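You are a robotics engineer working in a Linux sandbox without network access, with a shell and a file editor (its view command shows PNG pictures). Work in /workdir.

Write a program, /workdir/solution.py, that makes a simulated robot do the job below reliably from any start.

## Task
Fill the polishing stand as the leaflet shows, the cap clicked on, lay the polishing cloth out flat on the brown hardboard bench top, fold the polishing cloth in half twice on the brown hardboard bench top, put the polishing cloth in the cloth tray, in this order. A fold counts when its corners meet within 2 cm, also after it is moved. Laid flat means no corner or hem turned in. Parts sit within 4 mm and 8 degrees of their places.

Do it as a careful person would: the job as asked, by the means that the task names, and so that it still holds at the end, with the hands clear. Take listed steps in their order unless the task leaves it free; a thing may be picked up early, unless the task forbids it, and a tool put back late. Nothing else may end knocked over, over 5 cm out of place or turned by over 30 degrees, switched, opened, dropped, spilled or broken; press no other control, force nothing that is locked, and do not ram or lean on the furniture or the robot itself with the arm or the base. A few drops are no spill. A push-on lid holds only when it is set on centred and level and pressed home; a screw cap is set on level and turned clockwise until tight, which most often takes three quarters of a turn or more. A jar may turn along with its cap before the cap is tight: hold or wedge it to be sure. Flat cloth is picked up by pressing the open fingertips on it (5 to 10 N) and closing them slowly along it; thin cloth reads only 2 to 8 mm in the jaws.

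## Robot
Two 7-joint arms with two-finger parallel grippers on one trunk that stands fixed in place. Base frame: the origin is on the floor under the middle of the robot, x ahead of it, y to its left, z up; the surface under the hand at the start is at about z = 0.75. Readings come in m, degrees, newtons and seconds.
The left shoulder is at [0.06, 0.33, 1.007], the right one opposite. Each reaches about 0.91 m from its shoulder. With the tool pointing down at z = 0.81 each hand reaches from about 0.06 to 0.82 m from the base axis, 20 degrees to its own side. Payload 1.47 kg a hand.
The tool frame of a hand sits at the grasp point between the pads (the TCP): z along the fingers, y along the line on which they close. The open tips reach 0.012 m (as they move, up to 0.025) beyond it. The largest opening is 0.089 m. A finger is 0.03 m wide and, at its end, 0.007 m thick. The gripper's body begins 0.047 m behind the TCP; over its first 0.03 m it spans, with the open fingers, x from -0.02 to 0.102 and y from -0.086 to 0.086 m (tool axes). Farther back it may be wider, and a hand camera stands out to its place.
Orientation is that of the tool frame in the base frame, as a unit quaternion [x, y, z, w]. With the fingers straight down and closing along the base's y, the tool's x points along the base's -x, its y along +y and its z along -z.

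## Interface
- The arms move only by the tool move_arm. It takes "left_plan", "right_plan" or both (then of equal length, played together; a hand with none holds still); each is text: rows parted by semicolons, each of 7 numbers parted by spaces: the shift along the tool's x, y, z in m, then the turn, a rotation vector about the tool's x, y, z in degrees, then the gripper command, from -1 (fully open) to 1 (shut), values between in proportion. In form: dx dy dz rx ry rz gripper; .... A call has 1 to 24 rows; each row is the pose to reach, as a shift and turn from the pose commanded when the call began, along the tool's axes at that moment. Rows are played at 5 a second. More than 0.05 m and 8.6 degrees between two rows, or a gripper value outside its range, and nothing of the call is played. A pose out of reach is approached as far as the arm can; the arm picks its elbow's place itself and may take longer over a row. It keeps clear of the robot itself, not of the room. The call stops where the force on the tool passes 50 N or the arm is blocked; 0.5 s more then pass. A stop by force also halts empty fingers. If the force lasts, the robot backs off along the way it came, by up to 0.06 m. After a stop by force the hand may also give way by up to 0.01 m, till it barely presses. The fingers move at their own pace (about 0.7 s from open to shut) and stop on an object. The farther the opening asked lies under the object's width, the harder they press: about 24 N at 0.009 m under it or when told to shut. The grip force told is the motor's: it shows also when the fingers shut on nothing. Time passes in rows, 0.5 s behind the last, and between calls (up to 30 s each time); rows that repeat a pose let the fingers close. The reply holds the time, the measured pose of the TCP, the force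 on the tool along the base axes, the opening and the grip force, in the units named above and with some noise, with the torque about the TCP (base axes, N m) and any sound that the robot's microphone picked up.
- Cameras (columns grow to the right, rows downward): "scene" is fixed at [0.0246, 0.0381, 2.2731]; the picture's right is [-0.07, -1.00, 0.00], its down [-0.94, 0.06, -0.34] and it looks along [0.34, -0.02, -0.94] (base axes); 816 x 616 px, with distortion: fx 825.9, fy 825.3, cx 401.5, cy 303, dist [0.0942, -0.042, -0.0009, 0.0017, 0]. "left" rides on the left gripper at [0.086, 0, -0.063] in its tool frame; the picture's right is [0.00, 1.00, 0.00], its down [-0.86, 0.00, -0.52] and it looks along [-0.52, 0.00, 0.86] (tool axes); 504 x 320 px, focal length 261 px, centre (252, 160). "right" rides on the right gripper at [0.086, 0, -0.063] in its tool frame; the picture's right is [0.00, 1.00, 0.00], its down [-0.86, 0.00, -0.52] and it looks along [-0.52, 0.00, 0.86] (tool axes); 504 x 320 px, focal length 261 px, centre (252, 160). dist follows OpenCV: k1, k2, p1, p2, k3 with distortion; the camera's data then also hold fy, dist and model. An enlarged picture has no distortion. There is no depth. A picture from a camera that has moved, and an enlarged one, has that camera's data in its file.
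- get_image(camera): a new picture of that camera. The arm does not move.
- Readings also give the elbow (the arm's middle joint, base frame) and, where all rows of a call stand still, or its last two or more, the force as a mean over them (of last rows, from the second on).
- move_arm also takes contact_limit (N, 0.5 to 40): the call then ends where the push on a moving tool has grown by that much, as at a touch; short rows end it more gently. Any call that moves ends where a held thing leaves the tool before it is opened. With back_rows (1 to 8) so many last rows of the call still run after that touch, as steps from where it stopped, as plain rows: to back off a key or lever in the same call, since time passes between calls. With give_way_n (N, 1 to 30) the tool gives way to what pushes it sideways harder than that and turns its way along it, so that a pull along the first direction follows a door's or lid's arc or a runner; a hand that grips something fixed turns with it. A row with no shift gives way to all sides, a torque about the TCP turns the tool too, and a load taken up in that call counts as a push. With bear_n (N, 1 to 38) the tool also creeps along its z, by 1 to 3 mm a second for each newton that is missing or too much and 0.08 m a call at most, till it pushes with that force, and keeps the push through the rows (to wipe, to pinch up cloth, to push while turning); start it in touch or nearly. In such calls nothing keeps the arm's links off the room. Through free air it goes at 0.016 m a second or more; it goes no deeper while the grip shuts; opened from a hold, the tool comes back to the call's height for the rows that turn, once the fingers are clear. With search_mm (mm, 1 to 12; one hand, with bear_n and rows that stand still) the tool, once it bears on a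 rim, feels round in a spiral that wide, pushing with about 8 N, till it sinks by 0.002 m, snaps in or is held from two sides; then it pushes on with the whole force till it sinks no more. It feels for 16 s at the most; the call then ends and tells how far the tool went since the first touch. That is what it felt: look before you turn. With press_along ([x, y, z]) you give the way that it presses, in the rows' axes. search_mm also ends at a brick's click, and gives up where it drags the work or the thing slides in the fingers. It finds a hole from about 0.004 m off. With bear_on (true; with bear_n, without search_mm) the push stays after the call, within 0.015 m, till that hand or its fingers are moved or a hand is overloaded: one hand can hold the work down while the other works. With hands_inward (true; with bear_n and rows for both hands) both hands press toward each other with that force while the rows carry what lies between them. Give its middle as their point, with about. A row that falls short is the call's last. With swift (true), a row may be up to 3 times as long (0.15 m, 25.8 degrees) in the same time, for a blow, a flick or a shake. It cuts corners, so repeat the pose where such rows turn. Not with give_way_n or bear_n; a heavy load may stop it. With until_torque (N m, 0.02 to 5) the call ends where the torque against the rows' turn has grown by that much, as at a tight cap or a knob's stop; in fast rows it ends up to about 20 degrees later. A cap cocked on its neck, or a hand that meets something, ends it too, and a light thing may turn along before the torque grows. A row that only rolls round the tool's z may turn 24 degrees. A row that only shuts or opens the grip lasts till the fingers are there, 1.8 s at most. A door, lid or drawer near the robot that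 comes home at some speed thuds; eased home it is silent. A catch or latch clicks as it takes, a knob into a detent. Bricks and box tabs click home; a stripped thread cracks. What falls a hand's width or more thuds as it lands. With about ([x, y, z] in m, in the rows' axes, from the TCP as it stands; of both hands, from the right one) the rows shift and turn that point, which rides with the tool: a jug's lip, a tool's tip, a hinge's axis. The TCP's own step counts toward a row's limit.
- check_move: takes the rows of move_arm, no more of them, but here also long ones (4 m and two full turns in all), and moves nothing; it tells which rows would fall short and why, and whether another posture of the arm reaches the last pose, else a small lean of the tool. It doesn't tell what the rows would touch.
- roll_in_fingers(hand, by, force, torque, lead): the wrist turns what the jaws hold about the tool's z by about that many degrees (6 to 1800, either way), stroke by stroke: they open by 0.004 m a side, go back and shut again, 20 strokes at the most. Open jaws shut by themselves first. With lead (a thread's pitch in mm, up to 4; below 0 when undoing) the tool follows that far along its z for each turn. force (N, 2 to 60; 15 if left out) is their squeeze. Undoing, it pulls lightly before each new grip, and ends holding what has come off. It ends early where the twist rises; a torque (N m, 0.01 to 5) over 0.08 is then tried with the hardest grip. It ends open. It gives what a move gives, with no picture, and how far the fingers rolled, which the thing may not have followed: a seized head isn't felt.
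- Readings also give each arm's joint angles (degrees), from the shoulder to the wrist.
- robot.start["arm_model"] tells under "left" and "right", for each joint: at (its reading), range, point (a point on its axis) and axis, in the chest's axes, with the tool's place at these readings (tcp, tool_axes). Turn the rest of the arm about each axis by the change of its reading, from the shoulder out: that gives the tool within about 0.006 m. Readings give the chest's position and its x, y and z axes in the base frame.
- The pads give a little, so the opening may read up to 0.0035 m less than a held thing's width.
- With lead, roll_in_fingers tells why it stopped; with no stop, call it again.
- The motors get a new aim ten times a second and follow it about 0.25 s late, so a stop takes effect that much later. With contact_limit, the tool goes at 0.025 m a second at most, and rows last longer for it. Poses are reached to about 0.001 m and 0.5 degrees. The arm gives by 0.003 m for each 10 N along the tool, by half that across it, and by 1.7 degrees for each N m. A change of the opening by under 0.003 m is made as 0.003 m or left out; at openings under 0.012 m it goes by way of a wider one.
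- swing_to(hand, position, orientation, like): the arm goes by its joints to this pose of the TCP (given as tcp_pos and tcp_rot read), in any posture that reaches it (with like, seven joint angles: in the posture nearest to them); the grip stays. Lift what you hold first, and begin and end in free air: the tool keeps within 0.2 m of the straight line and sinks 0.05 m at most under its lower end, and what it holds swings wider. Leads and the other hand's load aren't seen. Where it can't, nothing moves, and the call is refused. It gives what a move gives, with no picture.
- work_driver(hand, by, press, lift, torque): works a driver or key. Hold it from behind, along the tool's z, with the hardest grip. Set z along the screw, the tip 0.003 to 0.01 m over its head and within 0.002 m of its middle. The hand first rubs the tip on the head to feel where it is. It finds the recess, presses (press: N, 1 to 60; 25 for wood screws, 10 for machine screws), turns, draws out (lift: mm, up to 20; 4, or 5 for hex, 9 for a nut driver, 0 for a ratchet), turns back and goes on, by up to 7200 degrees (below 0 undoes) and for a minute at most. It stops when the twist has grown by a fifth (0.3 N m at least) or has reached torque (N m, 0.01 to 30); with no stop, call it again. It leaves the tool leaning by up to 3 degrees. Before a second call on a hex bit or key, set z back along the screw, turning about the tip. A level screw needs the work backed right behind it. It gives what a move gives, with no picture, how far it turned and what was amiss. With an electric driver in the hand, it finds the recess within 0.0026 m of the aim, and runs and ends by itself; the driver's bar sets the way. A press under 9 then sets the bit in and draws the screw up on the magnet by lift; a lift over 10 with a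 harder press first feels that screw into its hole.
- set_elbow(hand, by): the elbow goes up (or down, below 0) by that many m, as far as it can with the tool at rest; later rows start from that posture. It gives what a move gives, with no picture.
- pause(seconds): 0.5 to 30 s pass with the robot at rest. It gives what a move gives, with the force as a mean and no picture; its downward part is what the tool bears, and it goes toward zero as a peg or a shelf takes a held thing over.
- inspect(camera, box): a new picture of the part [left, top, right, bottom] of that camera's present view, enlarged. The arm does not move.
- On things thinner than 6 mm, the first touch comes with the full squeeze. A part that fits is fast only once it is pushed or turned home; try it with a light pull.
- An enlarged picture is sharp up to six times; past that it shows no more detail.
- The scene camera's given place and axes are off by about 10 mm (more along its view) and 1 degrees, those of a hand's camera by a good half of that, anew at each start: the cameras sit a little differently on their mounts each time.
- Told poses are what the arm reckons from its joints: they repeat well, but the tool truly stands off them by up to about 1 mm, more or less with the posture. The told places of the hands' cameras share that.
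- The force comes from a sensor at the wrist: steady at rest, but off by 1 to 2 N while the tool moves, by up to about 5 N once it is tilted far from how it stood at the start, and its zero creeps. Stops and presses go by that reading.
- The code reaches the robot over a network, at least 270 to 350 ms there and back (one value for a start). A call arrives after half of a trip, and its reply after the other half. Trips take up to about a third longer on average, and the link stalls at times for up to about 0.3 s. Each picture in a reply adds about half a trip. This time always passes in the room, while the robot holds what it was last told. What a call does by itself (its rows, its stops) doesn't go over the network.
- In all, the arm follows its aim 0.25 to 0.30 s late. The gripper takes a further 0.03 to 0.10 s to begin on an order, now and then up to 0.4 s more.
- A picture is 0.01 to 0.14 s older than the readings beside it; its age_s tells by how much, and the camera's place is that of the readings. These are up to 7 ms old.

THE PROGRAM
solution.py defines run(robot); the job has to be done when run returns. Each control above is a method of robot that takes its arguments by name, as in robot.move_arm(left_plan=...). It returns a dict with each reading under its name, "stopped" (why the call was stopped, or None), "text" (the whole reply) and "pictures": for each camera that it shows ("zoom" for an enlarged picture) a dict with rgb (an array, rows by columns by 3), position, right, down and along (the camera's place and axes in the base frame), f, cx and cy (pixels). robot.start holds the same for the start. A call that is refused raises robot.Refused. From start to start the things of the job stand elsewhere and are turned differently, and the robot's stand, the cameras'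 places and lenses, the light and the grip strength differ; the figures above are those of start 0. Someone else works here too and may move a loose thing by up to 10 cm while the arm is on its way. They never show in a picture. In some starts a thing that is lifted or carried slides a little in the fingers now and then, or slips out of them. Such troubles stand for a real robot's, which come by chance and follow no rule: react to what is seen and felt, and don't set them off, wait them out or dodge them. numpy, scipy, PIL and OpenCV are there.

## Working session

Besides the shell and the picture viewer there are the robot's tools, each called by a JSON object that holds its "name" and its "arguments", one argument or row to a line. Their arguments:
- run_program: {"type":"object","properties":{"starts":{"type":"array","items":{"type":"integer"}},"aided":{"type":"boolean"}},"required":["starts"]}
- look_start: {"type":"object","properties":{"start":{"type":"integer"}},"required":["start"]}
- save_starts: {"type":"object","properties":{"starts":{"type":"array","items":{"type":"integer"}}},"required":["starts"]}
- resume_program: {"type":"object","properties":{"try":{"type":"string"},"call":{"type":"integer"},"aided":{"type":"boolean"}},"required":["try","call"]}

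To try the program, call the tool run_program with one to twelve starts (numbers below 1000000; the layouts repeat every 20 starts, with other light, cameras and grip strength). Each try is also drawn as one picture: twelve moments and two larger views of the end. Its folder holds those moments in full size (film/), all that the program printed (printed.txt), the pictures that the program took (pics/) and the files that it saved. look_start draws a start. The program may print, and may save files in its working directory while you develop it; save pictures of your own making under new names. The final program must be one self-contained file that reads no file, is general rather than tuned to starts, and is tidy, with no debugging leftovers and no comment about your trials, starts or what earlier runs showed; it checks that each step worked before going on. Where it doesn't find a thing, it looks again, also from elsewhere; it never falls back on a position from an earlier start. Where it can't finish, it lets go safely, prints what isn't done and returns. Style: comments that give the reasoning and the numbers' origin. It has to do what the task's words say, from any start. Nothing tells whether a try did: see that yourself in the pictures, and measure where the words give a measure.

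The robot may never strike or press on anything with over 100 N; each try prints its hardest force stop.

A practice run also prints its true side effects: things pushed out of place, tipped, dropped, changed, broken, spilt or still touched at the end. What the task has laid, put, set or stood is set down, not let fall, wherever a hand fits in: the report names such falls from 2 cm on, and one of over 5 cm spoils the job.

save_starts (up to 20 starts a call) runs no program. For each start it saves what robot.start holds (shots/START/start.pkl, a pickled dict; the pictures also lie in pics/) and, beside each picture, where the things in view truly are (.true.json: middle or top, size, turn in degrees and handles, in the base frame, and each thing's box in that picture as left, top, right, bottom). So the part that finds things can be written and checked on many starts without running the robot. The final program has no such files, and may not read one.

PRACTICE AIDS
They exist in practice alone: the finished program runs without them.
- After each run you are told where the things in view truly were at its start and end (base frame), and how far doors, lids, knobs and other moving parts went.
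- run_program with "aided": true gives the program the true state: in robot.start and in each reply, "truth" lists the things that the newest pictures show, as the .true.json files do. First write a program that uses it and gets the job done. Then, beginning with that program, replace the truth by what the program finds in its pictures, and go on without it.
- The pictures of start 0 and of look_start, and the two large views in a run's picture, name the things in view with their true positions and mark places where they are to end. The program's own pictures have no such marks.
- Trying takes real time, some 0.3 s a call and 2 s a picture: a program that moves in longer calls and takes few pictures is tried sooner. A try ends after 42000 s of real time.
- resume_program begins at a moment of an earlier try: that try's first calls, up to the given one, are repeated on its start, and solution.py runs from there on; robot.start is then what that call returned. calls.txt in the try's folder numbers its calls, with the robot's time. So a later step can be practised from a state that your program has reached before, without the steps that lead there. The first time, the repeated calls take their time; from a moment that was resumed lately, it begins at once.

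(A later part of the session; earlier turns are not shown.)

```bash
cd /workdir; ls src dev exp; wc -l src/*; cat src/10_motion.py
```

```text
dev:
build.py
debug.py
ed.py
fake.py
fake2.py
hs.sh
kin.py
last.sh
lastn.sh
layouts.pkl
load.py
looks.py
mont.py
pick.py
queue.txt
res.sh
rp.py
seq.py
short.sh
src_bak_0800
src_bak_1400
state
state.py
t_cal.py
t_col.py
t_ears.py
t_fallen.py
t_flaps.py
t_fold.py
t_geo.py
t_geo2.py
t_grip.py
t_hold.py
t_ov.py
t_pairs.py
t_parts.py
t_reach.py
t_room.py
t_x.py
tops.sh
z.sh

exp:
a1.py
c1.py
c2.py
e1.py
e2.py
e3.py
e4.py
e5.py
k1.py
lib1.py
lib2.py
lib3.py
lib4.py
r1.py
r2.py
r3.py
r4.py
r5.py
r6.py
r7.py
w1.py
w2.py

src:
10_motion.py
20_camera.py
30_shapes.py
35_bench.py
40_kit.py
42_fill.py
50_outline.py
60_hands.py
70_cloth.py
72_flatten.py
74_fold.py
76_stow.py
90_run.py
   441 src/10_motion.py
   302 src/20_camera.py
   276 src/30_shapes.py
    63 src/35_bench.py
   242 src/40_kit.py
   452 src/42_fill.py
   146 src/50_outline.py
   218 src/60_hands.py
   169 src/70_cloth.py
   214 src/72_flatten.py
    80 src/74_fold.py
    87 src/76_stow.py
    61 src/90_run.py
  2751 total
import copy
import itertools
import math
import re
from functools import cached_property

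import cv2
import numpy as np
from scipy import ndimage, optimize, spatial
from scipy.spatial.transform import Rotation

# ----------------------------------------------------------------------------
# Motion
# ----------------------------------------------------------------------------

OPEN = 0.089            # largest opening of a gripper, m
FINGER_HALF = 0.015     # half a finger's width
ROW_STEP = 0.048        # just under the 0.05 m that a row may travel
ROW_TURN = 8.3          # just under the 8.6 degrees that a row may turn
MAX_ROWS = 24
CAMERA_LEAN = 31.1      # a hand camera looks this many degrees off the fingers
STRAIGHT = 40           # with the elbow bent by fewer degrees the arm is as good as straight
SHORT = "an arm fell short"
X, Y = np.eye(2)
UP = np.array([0.0, 0.0, 1.0])


class Trouble(Exception):
    """A step did not work; the message says which."""


def tip_reach(opening):
    """How far the fingertips stand beyond the TCP.

    The fingers ride on 0.055 m links, which gives the 0.012 m (open) to
    0.025 m that the robot's description states.
    """
    return math.sqrt(0.055 ** 2 - (opening / 2 - 0.009) ** 2) - 0.030


def finger_boxes(opening):
    """The fingers as boxes (low, high) in the tool frame, measured from a side view.

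    A finger is 0.007 m thick over its last 0.011 m and 0.012 m up to 0.04 m
    from its tip; above that its links flare outward.
    """
    tip, half, boxes = tip_reach(opening), opening / 2, []
    for low, high, inner, outer in ((0.0, 0.011, 0.0, 0.007), (0.011, 0.040, 0.0, 0.012),
                                    (0.040, 0.047, -0.004, 0.021), (0.047, 0.054, -0.008, 0.033),
                                    (0.054, 0.075, -0.008, 0.048)):
        for side in (-1, 1):
            y = sorted((side * (half + inner), side * (half + outer)))
            boxes.append(([-0.016, y[0], tip - high], [0.016, y[1], tip - low]))
    return boxes


def hand_boxes(opening):
    """Fingers with their links, palm, camera and wrist as boxes, from the description and side views."""
    links = min(opening / 2 + 0.048, 0.086)
    return finger_boxes(opening) + [([-0.022, -links, -0.11], [0.022, links, -0.05]),
                                    ([-0.02, -0.05, -0.077], [0.05, 0.05, -0.047]),
                                    ([0.05, -0.045, -0.115], [0.105, 0.045, -0.047]),
                                    ([-0.05, -0.055, -0.25], [0.055, 0.055, -0.077])]


def clearance(boxes, p, R, points):
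    """The least distance from boxes that ride with the tool to points in the room."""
    local = (points - p) @ R
    local = local[np.abs(local[:, :2]).max(axis=1) < 0.14]
    if not len(local):
        return 0.03
    return min(np.linalg.norm(np.maximum(np.maximum(low - local, local - high), 0), axis=1).min()
               for low, high in boxes)


def lowest(boxes, p, R):
    """The height of the lowest corner of boxes that ride with the tool."""
    return p[2] + min(np.minimum(R[2] * low, R[2] * high).sum() for low, high in boxes)


def box_corners(low, high):
    return np.array(list(itertools.product(*zip(low, high))), float)


def wrap(angle, period=360.0):
    """The equivalent of an angle in degrees that lies nearest to zero."""
    return (angle + period / 2) % period - period / 2


def heading(v):
    return math.degrees(math.atan2(v[1], v[0]))


def direction(angle):
    return np.array([math.cos(math.radians(angle)), math.sin(math.radians(angle))])


def left_of(v):
    return np.array([-v[1], v[0]])


def spun(v, angle):
    return v[0] * direction(angle) + v[1] * direction(angle + 90)


def at(xy, z):
    return np.array([xy[0], xy[1], z], float)


def unit(v):
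    return np.asarray(v, float) / max(np.linalg.norm(v), 1e-12)


def turn(axis, degrees):
    return Rotation.from_rotvec(unit(axis) * math.radians(degrees)).as_matrix()


def tool(yaw, pitch=0.0, roll=0.0):
    """Tool axes with the fingers down and the camera on the side `yaw`.

    A positive pitch swings the fingertips toward the camera's side, so that
    the camera looks straight down at CAMERA_LEAN; roll swings them along y.
    """
    c, s = direction(yaw)
    down = np.array([[c, s, 0.0], [s, -c, 0.0], [0.0, 0.0, -1.0]])
    return down @ turn([0, 1, 0], pitch) @ turn([1, 0, 0], roll)


def frame(p, R=None):
    T = np.eye(4)
    T[:3, 3] = p
    if R is not None:
        T[:3, :3] = R
    return T


def split(T):
    return T[:3, 3], T[:3, :3]


def moved(T, points):
    return np.asarray(points, float) @ T[:3, :3].T + T[:3, 3]


def rotvec(matrix):
    return np.degrees(Rotation.from_matrix(matrix).as_rotvec())


class Arm:
    """What is known of one arm: its last readings and its kinematics."""

    def __init__(self, name, model, chest):
        self.name = name
        self.model = model
        self.chest = chest
        self.shoulder = (chest + model["point"][0])[:2]
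        self.limits = np.array(model["range"])
        self.grip = OPEN                   # the opening last asked for
        self.mount = np.zeros(6)           # correction of the camera's told pose
        self.bench = None                  # the bench's colour in this camera

    def read(self, reply):
        key = self.name + "_"
        if key + "tcp_pos" not in reply:
            return
        self.p = np.array(reply[key + "tcp_pos"], float)
        self.R = Rotation.from_quat(reply[key + "tcp_rot"]).as_matrix()
        self.force = np.array(reply[key + "wrist_force"], float)
        self.width = float(reply[key + "width"])
        self.joints = np.array(reply[key + "joint angles"], float)

    @property
    def pose(self):
        return frame(self.p, self.R)

    @property
    def tip(self):
        return self.p + tip_reach(self.width) * self.R[:, 2]

    def azimuth(self, xy):
        return heading(np.asarray(xy)[:2] - self.shoulder)

    def twist(self, p, R):
        """How far the camera's side is turned from the outward direction; the last joint ends near 180."""
        return wrap(heading(R[:, 0]) - self.azimuth(p))

    def reaches(self, p, R):
        return abs(self.twist(p, R)) < 150 and self.posture(p, R) is not None

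    def drawn_in(self, p, R):
        """A place on the way, drawn toward the shoulder if need be: high up the arm reaches less far."""
        out = at(p[:2] - self.shoulder, 0)
        while np.linalg.norm(out) > 0.5 and not self.bends(at(self.shoulder, p[2]) + out, R):
            out -= 0.01 * unit(out)
        return at(self.shoulder, p[2]) + out if np.linalg.norm(out) > 0.5 else p

    def bends(self, p, R):
        """Whether a pose is reached with some bend left in the elbow."""
        q = self.posture(p, R)
        return q is not None and q[3] > STRAIGHT

    def leaning(self, tip, R, opening=0.0, most=60):
        """The pose that brings the fingertips to `tip`, leaning from R no more than reach calls for."""
        axis = at(direction(self.azimuth(tip) - 90), 0)
        sense = 1 if np.linalg.norm(tip[:2] - self.shoulder) > 0.4 else -1
        for lean in range(0, most + 1, 3):
            axes = turn(axis, sense * lean) @ R
            p = tip - tip_reach(opening) * axes[:, 2]
            if self.bends(p, axes):
                break
        return p, axes

    def spheres(self, p, R, opening):
        """Middles and radii of spheres that cover the arm and hand at a pose; None if it is out of reach."""
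        q = self.posture(p, R)
        if q is None:
            return None
        _, _, points, axes = self.forward(q)
        shoulder, elbow, wrist = points[1], points[3], points[4]
        forearm = wrist + axes[4] * ((elbow - wrist) @ axes[4])
        hand = moved(frame(p, R), [[0, 0, -0.25], [0, 0, -0.07], [0.05, 0, -0.09], [0.086, 0, -0.07],
                                   [0, opening / 2 + 0.02, -0.045], [0, -opening / 2 - 0.02, -0.045],
                                   [0, opening / 2, 0], [0, -opening / 2, 0]])
        links = ((shoulder, elbow, 0.07), (forearm, wrist, 0.055), (wrist, hand[0], 0.055), (hand[0], hand[1], 0.047),
                 (hand[2], hand[3], 0.033), (hand[4], hand[5], 0.028), (hand[6], hand[7], 0.019))
        return np.concatenate([np.c_[np.linspace(a, b, 8), np.full(8, radius)] for a, b, radius in links])

    def passes(self, p, R, points):
        """Whether a pose is in reach with the arm's links clear of some points."""
        if not self.reaches(p, R):
            return False
        links = self.spheres(p, R, OPEN)[:24]
        return (spatial.distance.cdist(links[:, :3], points[::7]) - links[:, 3:]).min(initial=1.0) > 0.015

    def route(self, p, R, spacing=0.09, least=1):
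        """Poses on the way to a goal that neither wind up the wrist nor graze the shoulder."""
        twists = self.twist(self.p, self.R), self.twist(p, R)
        leans = [turn(UP, -heading(axes[:, 0])) @ axes for axes in (self.R, R)]
        lean = Rotation.from_matrix(leans[0].T @ leans[1]).as_rotvec()
        # Six degrees of turn count like 0.01 m of way.
        turning = abs(twists[1] - twists[0]) + np.degrees(np.linalg.norm(lean))
        count = max(least, math.ceil(max(np.linalg.norm(p - self.p), turning / 600) / spacing))
        nearest = min(0.24, *(np.linalg.norm(end[:2] - self.shoulder) for end in (self.p, p)))
        poses = []
        for s in np.arange(1, count + 1) / count:
            place = self.p + s * (p - self.p)
            out = place[:2] - self.shoulder
            place[:2] = self.shoulder + unit(out) * max(np.linalg.norm(out), nearest)
            yaw = self.azimuth(place) + twists[0] + s * (twists[1] - twists[0])
            poses.append((place, turn(UP, yaw) @ leans[0] @ Rotation.from_rotvec(s * lean).as_matrix()))
        return poses

    def forward(self, joints):
        """Tool place and axes, and each joint's point and axis, at these angles."""
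        R, t, points, axes = np.eye(3), np.zeros(3), [], []
        for q, q0, point, axis in zip(joints, self.model["at"], self.model["point"], self.model["axis"]):
            points.append(R @ point + t + self.chest)
            axes.append(R @ unit(axis))
            step = turn(axis, q - q0)
            t = t + R @ (point - step @ point)
            R = R @ step
        return (R @ self.model["tcp"] + t + self.chest, R @ np.array(self.model["tool_axes"]).T,
                np.array(points), np.array(axes))

    def posture(self, p, R):
        """Joint angles for a pose with the elbow above the arm's plane, or None."""
        sense = np.sign(self.model["axis"][0][2])
        azimuth = self.azimuth(p)
        q = np.array([sense * azimuth, 5.0, 0.0, 100.0, 0.0, 75.0,
                      sense * wrap(azimuth - heading(R[:, 0] + 1e-3 * R[:, 2]))])
        free = [0, 1, 3, 4, 5, 6]
        for _ in range(60):
            place, axes_now, points, axes = self.forward(q)
            error = np.r_[p - place, 0.3 * np.radians(rotvec(R @ axes_now.T))]
            if np.linalg.norm(error) < 1e-3:
                inside = np.all((q > self.limits[:, 0] + 3) & (q < self.limits[:, 1] - 3))
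                return q if inside else None
            J = np.vstack([np.cross(axes, place - points).T, 0.3 * axes.T])[:, free]
            step = np.degrees(np.linalg.solve(J.T @ J + 1e-4 * np.eye(6), J.T @ error))
            q[free] += step / max(1.0, np.abs(step).max() / 20)
        return None


class Rig:
    """The robot, with moves given as poses in the base frame."""

    def __init__(self, robot):
        self.robot = robot
        start = robot.start
        chest = np.array(start["chest position"], float)
        self.left = Arm("left", start["arm_model"]["left"], chest)
        self.right = Arm("right", start["arm_model"]["right"], chest)
        self.arms = (self.left, self.right)
        self.snapped = False               # whether something has been heard to snap home
        self.note(start)

    def note(self, reply):
        self.reply = reply
        self.snapped |= "snap" in str(reply.get("heard"))
        for arm in self.arms:
            arm.read(reply)
        return reply

    def other(self, arm):
        return self.right if arm is self.left else self.left

    def play(self, plans, **options):
        """Play {arm: [(place, axes, opening), ...]} row by row.

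        Returns why it stopped, if it did, and the number of rows behind it.
        """
        count = len(next(iter(plans.values())))
        for first in range(0, count, MAX_ROWS):
            texts, done = {}, min(first + MAX_ROWS, count)
            for arm, rows in plans.items():
                texts[arm.name + "_plan"] = "; ".join(
                    " ".join("%.5f" % x for x in (*arm.R.T @ (p - arm.p), *rotvec(arm.R.T @ R), 1 - 2 * opening / OPEN))
                    for p, R, opening in rows[first:done])
            try:
                stop = self.note(self.robot.move_arm(**texts, **options))["stopped"]
            except self.robot.Refused:
                return SHORT, first
            # A hand that bears on something finds its own height.
            astray = max(np.linalg.norm((rows[done - 1][0] - arm.p)[:2 if "bear_n" in options else 3])
                         for arm, rows in plans.items())
            if not stop and astray > 0.012:
                log("   SHORT %.3f" % astray, [l for l in self.reply["text"].split("\n") if "row" in l])  #D
                stop = SHORT
            row = re.search(r"row (\d+)", self.reply["text"]) if stop else None
            done = min(first + int(row.group(1)), done) if row else done
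            for arm, rows in plans.items():
                arm.grip = rows[done - 1][2]
            if stop:
                return stop, done
        return None, count

    def rows(self, paths, step):
        """Cut {arm: [(place, axes, opening), ...]} into rows, the arms in step; None keeps what went before."""
        last = {arm: (arm.p, arm.R, arm.grip) for arm in paths}
        plans = {arm: [] for arm in paths}
        for k in range(max(len(path) for path in paths.values())):
            goal, rows = {}, 1
            for arm, path in paths.items():
                point = path[k] if k < len(path) else (None, None, None)
                goal[arm] = [old if new is None else new for old, new in zip(last[arm], point)]
                rows = max(rows, math.ceil(np.linalg.norm(goal[arm][0] - last[arm][0]) / min(step, ROW_STEP) - 1e-6),
                           math.ceil(np.linalg.norm(rotvec(last[arm][1].T @ goal[arm][1])) / (ROW_TURN - 1)))
            for arm in paths:
                (p0, R0, w0), (p1, R1, w1) = last[arm], goal[arm]
                swing = Rotation.from_matrix(R0.T @ R1).as_rotvec()
                for s in np.arange(1, rows + 1) / rows:
                    plans[arm].append((p0 + s * (p1 - p0), R0 @ Rotation.from_rotvec(s * swing).as_matrix(),
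                                       w0 + s * (w1 - w0)))
                last[arm] = goal[arm]
        return plans

    def follow(self, paths, step=0.04, onward=False, **options):
        """Move along paths; returns why that ended early, if it did.

        `step` is the length of a row, so five times it is the speed. An arm that
        has fallen behind is sent on from where it is. Cloth that settles in the
        fingers stops the robot as if it had lost its load; `onward` goes on after that too.
        """
        for _ in range(5):
            plans = self.rows(paths, step)
            stop, done = self.play(plans, **options)
            if not (stop == SHORT or onward and "left the tool" in (stop or "")):
                break
            paths = {arm: rows[min(done, len(rows) - 1):] for arm, rows in plans.items()}
        return stop

    def stay(self, arms, rows, **options):
        return self.follow({arm: [(None, None, None)] * rows for arm in arms}, **options)

    def go(self, arm, p=None, R=None, width=None, step=0.04, **options):
        return self.follow({arm: [(p, R, width)]}, step, **options)

    def travel(self, goals, height=0.0, step=0.04):
        """Rise to `height` if lower, cross over and come down to {arm: (place, axes, opening)}.

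        Returns what went amiss, if anything.
        """
        count = max(len(arm.route(p, R)) for arm, (p, R, _) in goals.items())
        paths = {}
        for arm, (p, R, width) in goals.items():
            top = max(height, min(arm.p[2], p[2]))
            paths[arm] = [(arm.drawn_in(at(place, max(place[2], top)), axes), axes, width if k else None)
                          for k, (place, axes) in enumerate([(arm.p, arm.R)] + arm.route(p, R, least=count))]
            paths[arm].append((p, None, None))
        stop = self.follow(paths, step)
        # Where an arm lags or has been loaded, a second, short move takes up the rest.
        if not stop and any(np.linalg.norm(arm.p - goal[0]) > 0.002 for arm, goal in goals.items()):
            stop = self.follow({arm: [goal] for arm, goal in goals.items()}, step)
        return stop

    def set_grip(self, arm, width, rows=1, **options):
        widths = np.linspace(arm.grip, width, rows + 1)[1:]
        return self.follow({arm: [(None, None, w) for w in widths]}, **options)

    def swing(self, arm, p, R):
        """Go by the joints into the plain elbow-up posture; False if the robot refuses."""
        like = arm.posture(p, R)
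        if like is None:
            return False
        try:
            self.note(self.robot.swing_to(hand=arm.name, position=[float(x) for x in p],
                                          orientation=[float(x) for x in Rotation.from_matrix(R).as_quat()],
                                          like=[float(x) for x in like]))
        except self.robot.Refused:
            return False
        return True

    def unwind(self, arm):
        """Rows let the elbow wander; once it is far round, swing back to the plain posture up high."""
        if abs(arm.joints[2]) > 75 or abs(arm.joints[4]) > 120:
            xy = arm.shoulder + [0.36, 0.0]
            self.travel({arm: (at(xy, 1.08), arm.R, None)}, 1.08)
            self.swing(arm, at(xy, 1.09), tool(0))

    def park(self, arm):
        """Hold a hand high up before its shoulder, out of the other's way."""
        p = at(arm.shoulder * [1, 1.35] + [0.32, 0.0], 1.08)
        if self.travel({arm: (p, tool(0), OPEN)}, p[2], ROW_STEP):
            self.swing(arm, p, tool(0))

    def views_from(self, arm, poses, height):
        views = []
        for p, R in poses:
            self.travel({arm: (p, R, OPEN)}, height, ROW_STEP)
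            views.append(self.look(arm))
        return views

    def pause(self, seconds=0.5):
        self.note(self.robot.pause(seconds=seconds))

    def look(self, arm):
        picture = self.robot.get_image(camera=arm.name)["pictures"][arm.name]
        view = View(picture, arm.mount, arm.width, arm.bench)
        if arm.bench is None:
            arm.bench = view.bench
        return view
```

```bash
cd /workdir; cat src/50_outline.py src/60_hands.py
```

```text
# ----------------------------------------------------------------------------
# The cloth as the cameras see it
# ----------------------------------------------------------------------------

SIDE = 0.312            # of the square cloth's outline when it lies flat, m
THICKNESS = 0.002


class Corner:
    """A pointed place of the outline.

    `before` and `after` are the directions of the two edges away from it, going
    anticlockwise; `flaw` tells how unlike a true corner of the cloth it is, and
    `way` how far round the outline it lies.
    """

    def __init__(self, xy, before, after, flaw, way):
        self.xy, self.before, self.after, self.flaw, self.way = xy, before, after, flaw, way
        self.inward = unit(before + after)


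class Outline:
    """The cloth's footprint: what all views agree to be yellow at the bench's level."""

    def __init__(self, views, chart, z):
        self.chart, self.views = chart, views
        points = chart.points(z + THICKNESS)
        seen = sum(view.sample(view.clear, points) for view in views)
        other = sum(view.sample((1 - view.mask("yellow")) * view.clear, points) for view in views)
        yellow = ((seen > 0.9) & (other < 0.5 * np.maximum(1, seen - 1))).astype(np.uint8)
        yellow = cv2.morphologyEx(yellow, cv2.MORPH_CLOSE, np.ones((3, 3), np.uint8))
        contours, _ = cv2.findContours(yellow, cv2.RETR_EXTERNAL, cv2.CHAIN_APPROX_NONE)
        contour = max(contours, key=cv2.contourArea, default=np.zeros((1, 1, 2), np.int32))
        self.area = cv2.contourArea(contour) * chart.cell ** 2
        self.share = self.area / SIDE ** 2
        self.mask = cv2.drawContours(np.zeros_like(yellow), [contour], -1, 1, -1)
        self.points = chart.place(contour[:, 0])
        if cv2.contourArea(self.points.astype(np.float32), True) < 0:
            self.points = self.points[::-1]
        self.length = cv2.arcLength(contour, True) * chart.cell
        self.middle = chart.low + np.array(ndimage.center_of_mass(self.mask)) * chart.cell
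        self.whole = bool(np.all(seen[cv2.dilate(self.mask, np.ones((5, 5), np.uint8)) > 0] > 0.9))

    @cached_property
    def corners(self):
        """The places where two straight edges meet at about a right angle, anticlockwise."""
        way = np.r_[0, np.cumsum(np.linalg.norm(np.diff(self.points, axis=0), axis=1))]
        points = np.array([np.interp(np.arange(0, way[-1], 0.002), way, axis) for axis in self.points.T]).T
        found = []
        for k in range(len(points)):
            sides = [points[(k + sense * np.arange(3, 19)) % len(points)] for sense in (-1, 1)]
            lines = [np.linalg.svd(side - side.mean(axis=0))[2][0] for side in sides]
            before, after = [line * np.sign(line @ (side[-1] - side[0])) for line, side in zip(lines, sides)]
            angle, xy, flaw = wrap(heading(before) - heading(after)), points[k], 99.0
            if 20 < angle < 140:
                s = np.linalg.solve(np.c_[before, -after], sides[1].mean(axis=0) - sides[0].mean(axis=0))[0]
                point = sides[0].mean(axis=0) + s * before
                bent = sum(np.std((side - point) @ left_of(line)) for side, line in zip(sides, lines))
                blunt = np.linalg.norm(point - xy)
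                xy, flaw = point if blunt < 0.005 else xy, abs(angle - 88) / 25 + bent / 0.002 + blunt / 0.004
            found.append(Corner(xy, before, after, flaw, 0.002 * k))
        least = ndimage.minimum_filter1d([corner.flaw for corner in found], 21, mode="wrap")
        return [corner for corner, best in zip(found, least) if corner.flaw == best < 99]

    @cached_property
    def quad(self):
        """The four corners that span the largest area, anticlockwise."""
        hull = cv2.approxPolyDP(cv2.convexHull((1000 * self.points).astype(np.float32)), 1.5, True)[:, 0] / 1000
        fours = hull[list(itertools.combinations(range(len(hull)), 4))] if len(hull) > 3 else self.box[None]
        a, b = fours[:, 2] - fours[:, 0], fours[:, 3] - fours[:, 1]
        areas = a[:, 0] * b[:, 1] - a[:, 1] * b[:, 0]
        best = np.abs(areas).argmax()
        quad = fours[best][::1 if areas[best] > 0 else -1].astype(float)
        # The picture blunts a corner; where its edges meet is truer.
        return np.array([next((corner.xy for corner in self.corners if np.linalg.norm(corner.xy - xy) < 0.006), xy)
                         for xy in quad])

    @property
    def sides(self):
        return np.linalg.norm(self.quad - np.roll(self.quad, -1, axis=0), axis=1)

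    @property
    def diagonals(self):
        return np.linalg.norm(self.quad[:2] - self.quad[2:], axis=1)

    @property
    def waviness(self):
        """How far the outline strays from the straight lines between its four corners."""
        quad = (1000 * self.quad).astype(np.float32)
        return max(abs(cv2.pointPolygonTest(quad, (float(x), float(y)), True)) for x, y in 1000 * self.points[::3]) / 1000

    @cached_property
    def box(self):
        """The corners of the least rectangle round the outline."""
        return cv2.boxPoints(cv2.minAreaRect((1000 * self.points).astype(np.float32))).astype(float) / 1000

    def axes(self, near):
        """Middle of that rectangle, its axis nearest to a direction, and its size along and across that."""
        u, v = sorted((self.box[1] - self.box[0], self.box[2] - self.box[1]), key=lambda e: -abs(unit(e) @ near))
        return self.box.mean(axis=0), unit(u) * np.sign(u @ near), np.linalg.norm(u), np.linalg.norm(v)

    def depth(self, xy):
        """How far inside the outline a place lies; below zero outside."""
        return cv2.pointPolygonTest((1000 * self.points).astype(np.float32), (1000.0 * xy[0], 1000.0 * xy[1]), True) / 1000

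    def gap(self, apex):
        """How far the cloth stays from a corner of its box; 0 if it has a sharp corner there."""
        tip = max(self.points, key=lambda xy: xy @ (apex - self.box.mean(axis=0)))
        sharp = any(corner.flaw < 2.0 and np.linalg.norm(corner.xy - tip) < 0.007 for corner in self.corners)
        gap = -self.depth(apex)
        # The picture's blur and a slight curl blunt a corner by up to 8 mm.
        return 0.0 if sharp or gap < 0.008 else gap

    def is_flat(self, slack=0.012):
        """A corner turned in by as little as 15 mm bends the outline by 20; a pleat takes area and length.

        `slack` is how much a side may fall short. The weave may lie a little skew.
        """
        return (self.whole and self.share > 0.99 and self.waviness < 0.011
                and SIDE - slack < self.sides.min() and self.sides.max() < SIDE + 0.014
                and np.abs(self.diagonals - math.sqrt(2) * SIDE).max() < 0.02)

    def is_folded(self, times):
        """Whether the outline is the half or the quarter of the square that folds with meeting corners give."""
        short, long = sorted(self.axes(X)[2:])
        return (self.whole and abs(self.share * 2 ** times - 1.03) < 0.09
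                and short < 0.172 and long < (0.335 if times == 1 else 0.178))

    def extent(self, origin, toward, width, percentile=50):
        """How far the cloth reaches from a point on it, measured over some width."""
        ahead, aside = (self.points - origin) @ toward, (self.points - origin) @ left_of(toward)
        ahead = ahead[(ahead > 0) & (np.abs(aside) < width / 2)]
        return np.percentile(ahead, percentile) if len(ahead) else 0.0

    def hem_near(self, corner, along, inward):
        """Where a finger that comes from outside meets the hem that runs `along` from a corner."""
        inside = corner + HEM_INSET * along + 0.02 * inward
        return inside - inward * np.clip(self.extent(inside, -inward, 2 * FINGER_HALF, 90), 0.01, 0.03)

    def differs(self, view, xy, z):
        """The shares of the cloth and of the bare bench round a place that a new view shows otherwise."""
        offsets = np.stack(np.mgrid[-0.06:0.061:0.003, -0.06:0.061:0.003], -1)
        points = np.dstack([xy + offsets, np.full(offsets.shape[:2], z + THICKNESS)])
        was, now = self.chart.lookup(self.mask, points[..., :2]) > 0.5, view.sample(view.mask("yellow"), points) > 0.5
        seen = view.sees(points)
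        return (seen & was & ~now).sum() / max(seen.sum(), 1), (seen & ~was & now).sum() / max(seen.sum(), 1)
# ----------------------------------------------------------------------------
# Two hands on the cloth
# ----------------------------------------------------------------------------

PRESS = 7.0             # N on the open fingertips for a pinch: the middle of what the task advises
SLIDE = 3.0             # N on shut fingertips to slide the cloth: it clings to them far more than to the bench
ONE_LAYER = 0.0012      # a pinch of one layer reads 2 to 3 mm, an empty one 0
TWO_LAYERS = 0.0042     # and one of two layers 5 to 7 mm
CROSSING = 0.14         # fingertips over the bench on the way: above the capped bottle
POISED = 0.075          # and before they go down: above a heap of cloth

# A hem is pinched from its edge: the outer finger comes down on the bench just beyond it and pushes it
# against the inner one, which pins the cloth. All layers then stand up between them as one low ridge.
HEM_OPENING = 0.05
BEYOND_HEM = 0.003
HEM_INSET = 0.02        # from the corner to the finger's middle
RIDGE = 0.042           # the length of cloth that such a ridge takes up
PITCHES = (0, 3, -3, 7, -7, 12, -12, 18, -18)
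# A hem that has been turned over is let go on the move: way, height over the cloth and opening. The
# trailing finger stays while the grip opens, then pushes the ridge over and strokes it flat.
LEAVE = [(0.015, 0.006, 0.03), (0.035, 0.004, None), (0.07, 0.0025, None)]


class Stance:
    """Both hands' places as figures that can be blended without the hands crossing.

    middle: between the fingertips; height: their lowest edge's over the bench;
    angle: the turn of the line from right to left, 0 when they are side by side;
    half: half their distance; yaws, pitches and rolls: of the left and the right tool, the yaws not wrapped.
    """

    def __init__(self, middle, height, angle, half, yaws, pitches=(0.0, 0.0), rolls=(0.0, 0.0)):
        self.middle, self.height, self.angle, self.half = np.array(middle, float), height, angle, half
        self.yaws, self.pitches, self.rolls = np.array([yaws, pitches, rolls], float)

    @classmethod
    def on(cls, left, right, *turns):
        return cls((left + right) / 2, 0.0, wrap(heading(left - right) - 90), np.linalg.norm(left - right) / 2,
                   *turns or [(0.0, 0.0)])

    def but(self, **changes):
        return Stance(**{**vars(self), **changes})

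    def toward(self, other, share):
        return Stance(**{name: value + share * (vars(other)[name] - value) for name, value in vars(self).items()})

    @property
    def spots(self):
        return [self.middle + side * self.half * direction(self.angle + 90) for side in (1, -1)]


def blended(stances, count=4):
    return [a.toward(b, (k + 1) / count) for a, b in zip(stances, stances[1:]) for k in range(count)]


class Hands:
    """The moves that all work on the cloth is made of."""

    def __init__(self, rig, bench, obstacles):
        self.rig, self.bench, self.z = rig, bench, bench.z
        self.arms = rig.arms
        self.obstacles = obstacles

    def poses(self, stance, opening=0.0):
        heights = self.z + stance.height + FINGER_HALF * np.abs(np.sin(np.radians(stance.pitches)))
        return {arm: arm.leaning(at(xy, z), tool(*turns), opening) for arm, xy, z, *turns in
                zip(self.arms, stance.spots, heights, stance.yaws, stance.pitches, stance.rolls)}

    def room(self, p, R, opening):
        return clearance(hand_boxes(opening), p, R, self.obstacles)

    def pitches_for(self, arm, xy, yaw, opening):
        """The pitches with which a hand can press both fingertips on a spot, the least first.

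        Only pitch keeps the two tips level, so no other lean will do for a pinch.
        """
        across = direction(yaw + 90) * (opening / 2 + 0.007)
        if abs(yaw - arm.azimuth(xy)) > 150 or self.bench.margin([xy + across, xy - across]) < 0.004:
            return
        for pitch in PITCHES:
            R = tool(yaw, pitch)
            p = at(xy, self.z) - tip_reach(opening) * R[:, 2]
            if min(self.room(p, R, opening), self.room(p + 0.03 * UP, R, opening)) > 0.006 and arm.bends(p, R):
                yield pitch

    def hem_grips(self, hems, inwards, layers, choices):
        """Stances that pinch at two places, with their costs; `inwards` point from each hem into the cloth.

        Each hand has its camera toward either end of the hem. Its outer finger
        is lower by the thickness of the layers that the inner one stands on.
        """
        angle, hands = Stance.on(*hems).angle, []
        for arm, hem, inward in zip(self.arms, hems, inwards):
            xy, grips = hem + inward * (HEM_OPENING / 2 - BEYOND_HEM), []
            for yaw in angle + wrap(heading(inward) - angle, 180) + np.array([90, -90]):
                roll = math.degrees(layers * THICKNESS / (HEM_OPENING + 0.007)) * np.sign(inward @ direction(yaw + 90))
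                grips += [(abs(pitch) / 15 + abs(yaw - arm.azimuth(xy)) / 300, xy, yaw, pitch, roll)
                          for pitch in itertools.islice(self.pitches_for(arm, xy, yaw, HEM_OPENING), choices)]
            hands.append(grips)
        for left, right in itertools.product(*hands):
            costs, spots, *turns = zip(left, right)
            yield sum(costs), Stance.on(*spots, *turns)

    def allows(self, stances, opening=0.0):
        """Whether the hands can take these stances, clear of each other and of all that stands about."""
        if any(abs(yaw - arm.azimuth(xy)) > 152 for stance in stances
               for arm, xy, yaw in zip(self.arms, stance.spots, stance.yaws)):
            return False
        for stance in stances:
            poses = self.poses(stance, opening)
            left, right = [arm.spheres(p, R, opening) for arm, (p, R) in poses.items()]
            if left is None or right is None or any(self.room(p, R, opening) < 0.004 for p, R in poses.values()):
                return False
            if (spatial.distance.cdist(left[:, :3], right[:, :3]) - left[:, 3:] - right[:, 3]).min() < 0.012:
                return False
        return True

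    def approach(self, grip):
        """The way from side by side to just over a grip; the hands turn before they close in."""
        wide = grip.but(height=CROSSING, half=max(grip.half, 0.13))
        return blended([Stance(grip.middle, 0.25, 0.0, 0.15, (0, 0)), wide], 3) + [
            grip.but(height=CROSSING - 0.02), grip.but(height=POISED)]

    def can_take(self, grip, opening=0.0):
        return self.allows([grip] + self.approach(grip)[::-1], opening)

    def glide(self, stances, step=0.03, opening=None):
        ways = [self.poses(stance, opening or 0.0) for stance in stances]
        return self.rig.follow({arm: [(*poses[arm], opening) for poses in ways] for arm in self.arms}, step, onward=True)

    def shift(self, moves, step=0.015, **options):
        """Move {arm: [(shift, opening), ...]} from where the hands are, without turning."""
        return self.rig.follow({arm: [(arm.p + shift, None, opening) for shift, opening in way]
                                for arm, way in moves.items()}, step, onward=True, **options)

    def land(self, spots, force):
        """Bring the fingertips down on {arm: xy} and let them bear; False if they meet something hard first."""
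        moves = {}
        for arm, xy in spots.items():
            sink = lowest(finger_boxes(arm.width), arm.p, arm.R) - self.z - 0.012
            # The last 0.01 m go along the fingers.
            moves[arm] = [(at(xy - arm.tip[:2] + 0.01 * arm.R[:2, 2] / arm.R[2, 2], -sink), None)]
        stop = self.shift(moves, 0.01)
        if stop or any(np.linalg.norm(arm.force) > 12 for arm in spots):
            log("   no landing", stop, *[arm.force for arm in spots])  #D
            return False
        self.rig.stay(spots, 6, onward=True, bear_n=force)
        return True

    def slide(self, stances, step=0.014):
        """Move bearing fingertips through stances; where a hand leans, its lowest edge keeps its height."""
        fingers, ways = finger_boxes(0.0), [self.poses(stance) for stance in stances]
        paths = {}
        for arm in self.arms:
            level = lowest(fingers, arm.p, arm.R)
            paths[arm] = [(at(p, level - lowest(fingers, at(p, 0), R)), R, None) for p, R in (way[arm] for way in ways)]
        return self.rig.follow(paths, step, onward=True, bear_n=SLIDE)

    def pinch(self, spots, inwards):
        """Press the open fingertips on {arm: xy} and close them slowly, the one toward `inwards` staying where it is."""
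        if self.land(spots, PRESS):
            log("   landed", *["%s h %.1f F %.0f" % (a.name[0], 1000 * (a.tip[2] - self.z), a.force[2]) for a in spots])  #D
            self.rig.follow({arm: [(arm.p + at(inwards[arm], 0) * (arm.grip - opening) / 2, None, opening)
                                   for opening in [*np.linspace(arm.grip, 0, 8)[1:], 0, 0]] for arm in spots},
                            onward=True, bear_n=PRESS)
            log("   pinch", *["%s w %.1f" % (a.name[0], a.width * 1000) for a in spots])  #D

    def take(self, spots, inwards, shifts, least=(ONE_LAYER, ONE_LAYER)):
        """Pinch with both hands; one that holds too little tries again, shifted inward. Returns those that fail."""
        failed = self.arms
        for shift in shifts:
            if shift:
                self.shift({arm: [(0.002 * UP, 0.02), (0.03 * UP, HEM_OPENING)] for arm in failed})
            self.pinch({arm: spots[arm] + shift * inwards[arm] for arm in failed}, inwards)
            failed = [arm for arm, width in zip(self.arms, least) if arm.grip > 0 or arm.width < width]
            if not failed:
                break
        return failed

    def hold(self):
        return all(arm.width > ONE_LAYER for arm in self.arms)

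    def leave(self, toward, layers):
        """Let go of a hem that lies turned over, the top one of so many layers."""
        moves, opening = {}, LEAVE[0][2]
        for arm in self.arms:
            level = lowest(finger_boxes(opening), arm.p, arm.R) - self.z - layers * THICKNESS
            most = next((far for far in np.arange(LEAVE[-1][0], 0, -0.005)
                         if self.room(arm.p + at(far * toward, -level), arm.R, opening) > 0.004), 0.0)
            moves[arm] = [(at(min(far, most) * toward, height - level), opening) for far, height, opening in LEAVE]
        self.shift(moves, 0.01)
        self.withdraw(self.arms)

    def withdraw(self, arms, opening=None):
        """Open, if asked to, and draw the fingers out upward."""
        if opening is not None and any(arm.grip < opening - 0.003 for arm in arms):
            self.shift({arm: [(0.003 * UP, (arm.grip + opening) / 2)] + [(0.004 * UP, opening)] * 2 for arm in arms})
        paths = {}
        for arm in arms:
            back = arm.p - 0.03 * arm.R[:, 2]
            paths[arm] = [(back, None, None), (arm.drawn_in(back + 0.05 * UP, arm.R), None, None)]
        self.rig.follow(paths, 0.02, onward=True)

    def stretch(self, most):
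        """Draw the hands apart until the cloth between them is taut; returns half their distance."""
        left, right = self.arms
        apart = unit(at(left.p - right.p, 0))
        for _ in range(4):
            gap, pull = np.linalg.norm(left.tip - right.tip), (right.force - left.force) @ apart / 2
            # The wrists' force readings are good to about a newton.
            if gap > most - 0.002 or pull > 1.25:
                break
            self.shift({left: [(apart * (most - gap) / 2, None)], right: [(apart * (gap - most) / 2, None)]},
                       0.004, contact_limit=1.5)
        gap, pull = np.linalg.norm(left.tip - right.tip), (right.force - left.force) @ apart / 2
        log("   taut at %.0f pull %.1f w %.1f %.1f" % (1000 * gap, pull, 1000 * left.width, 1000 * right.width))  #D
        # Each newton of pull has stretched cloth and arms by about a millimetre.
        return (gap - 0.001 * max(pull, 0)) / 2
```

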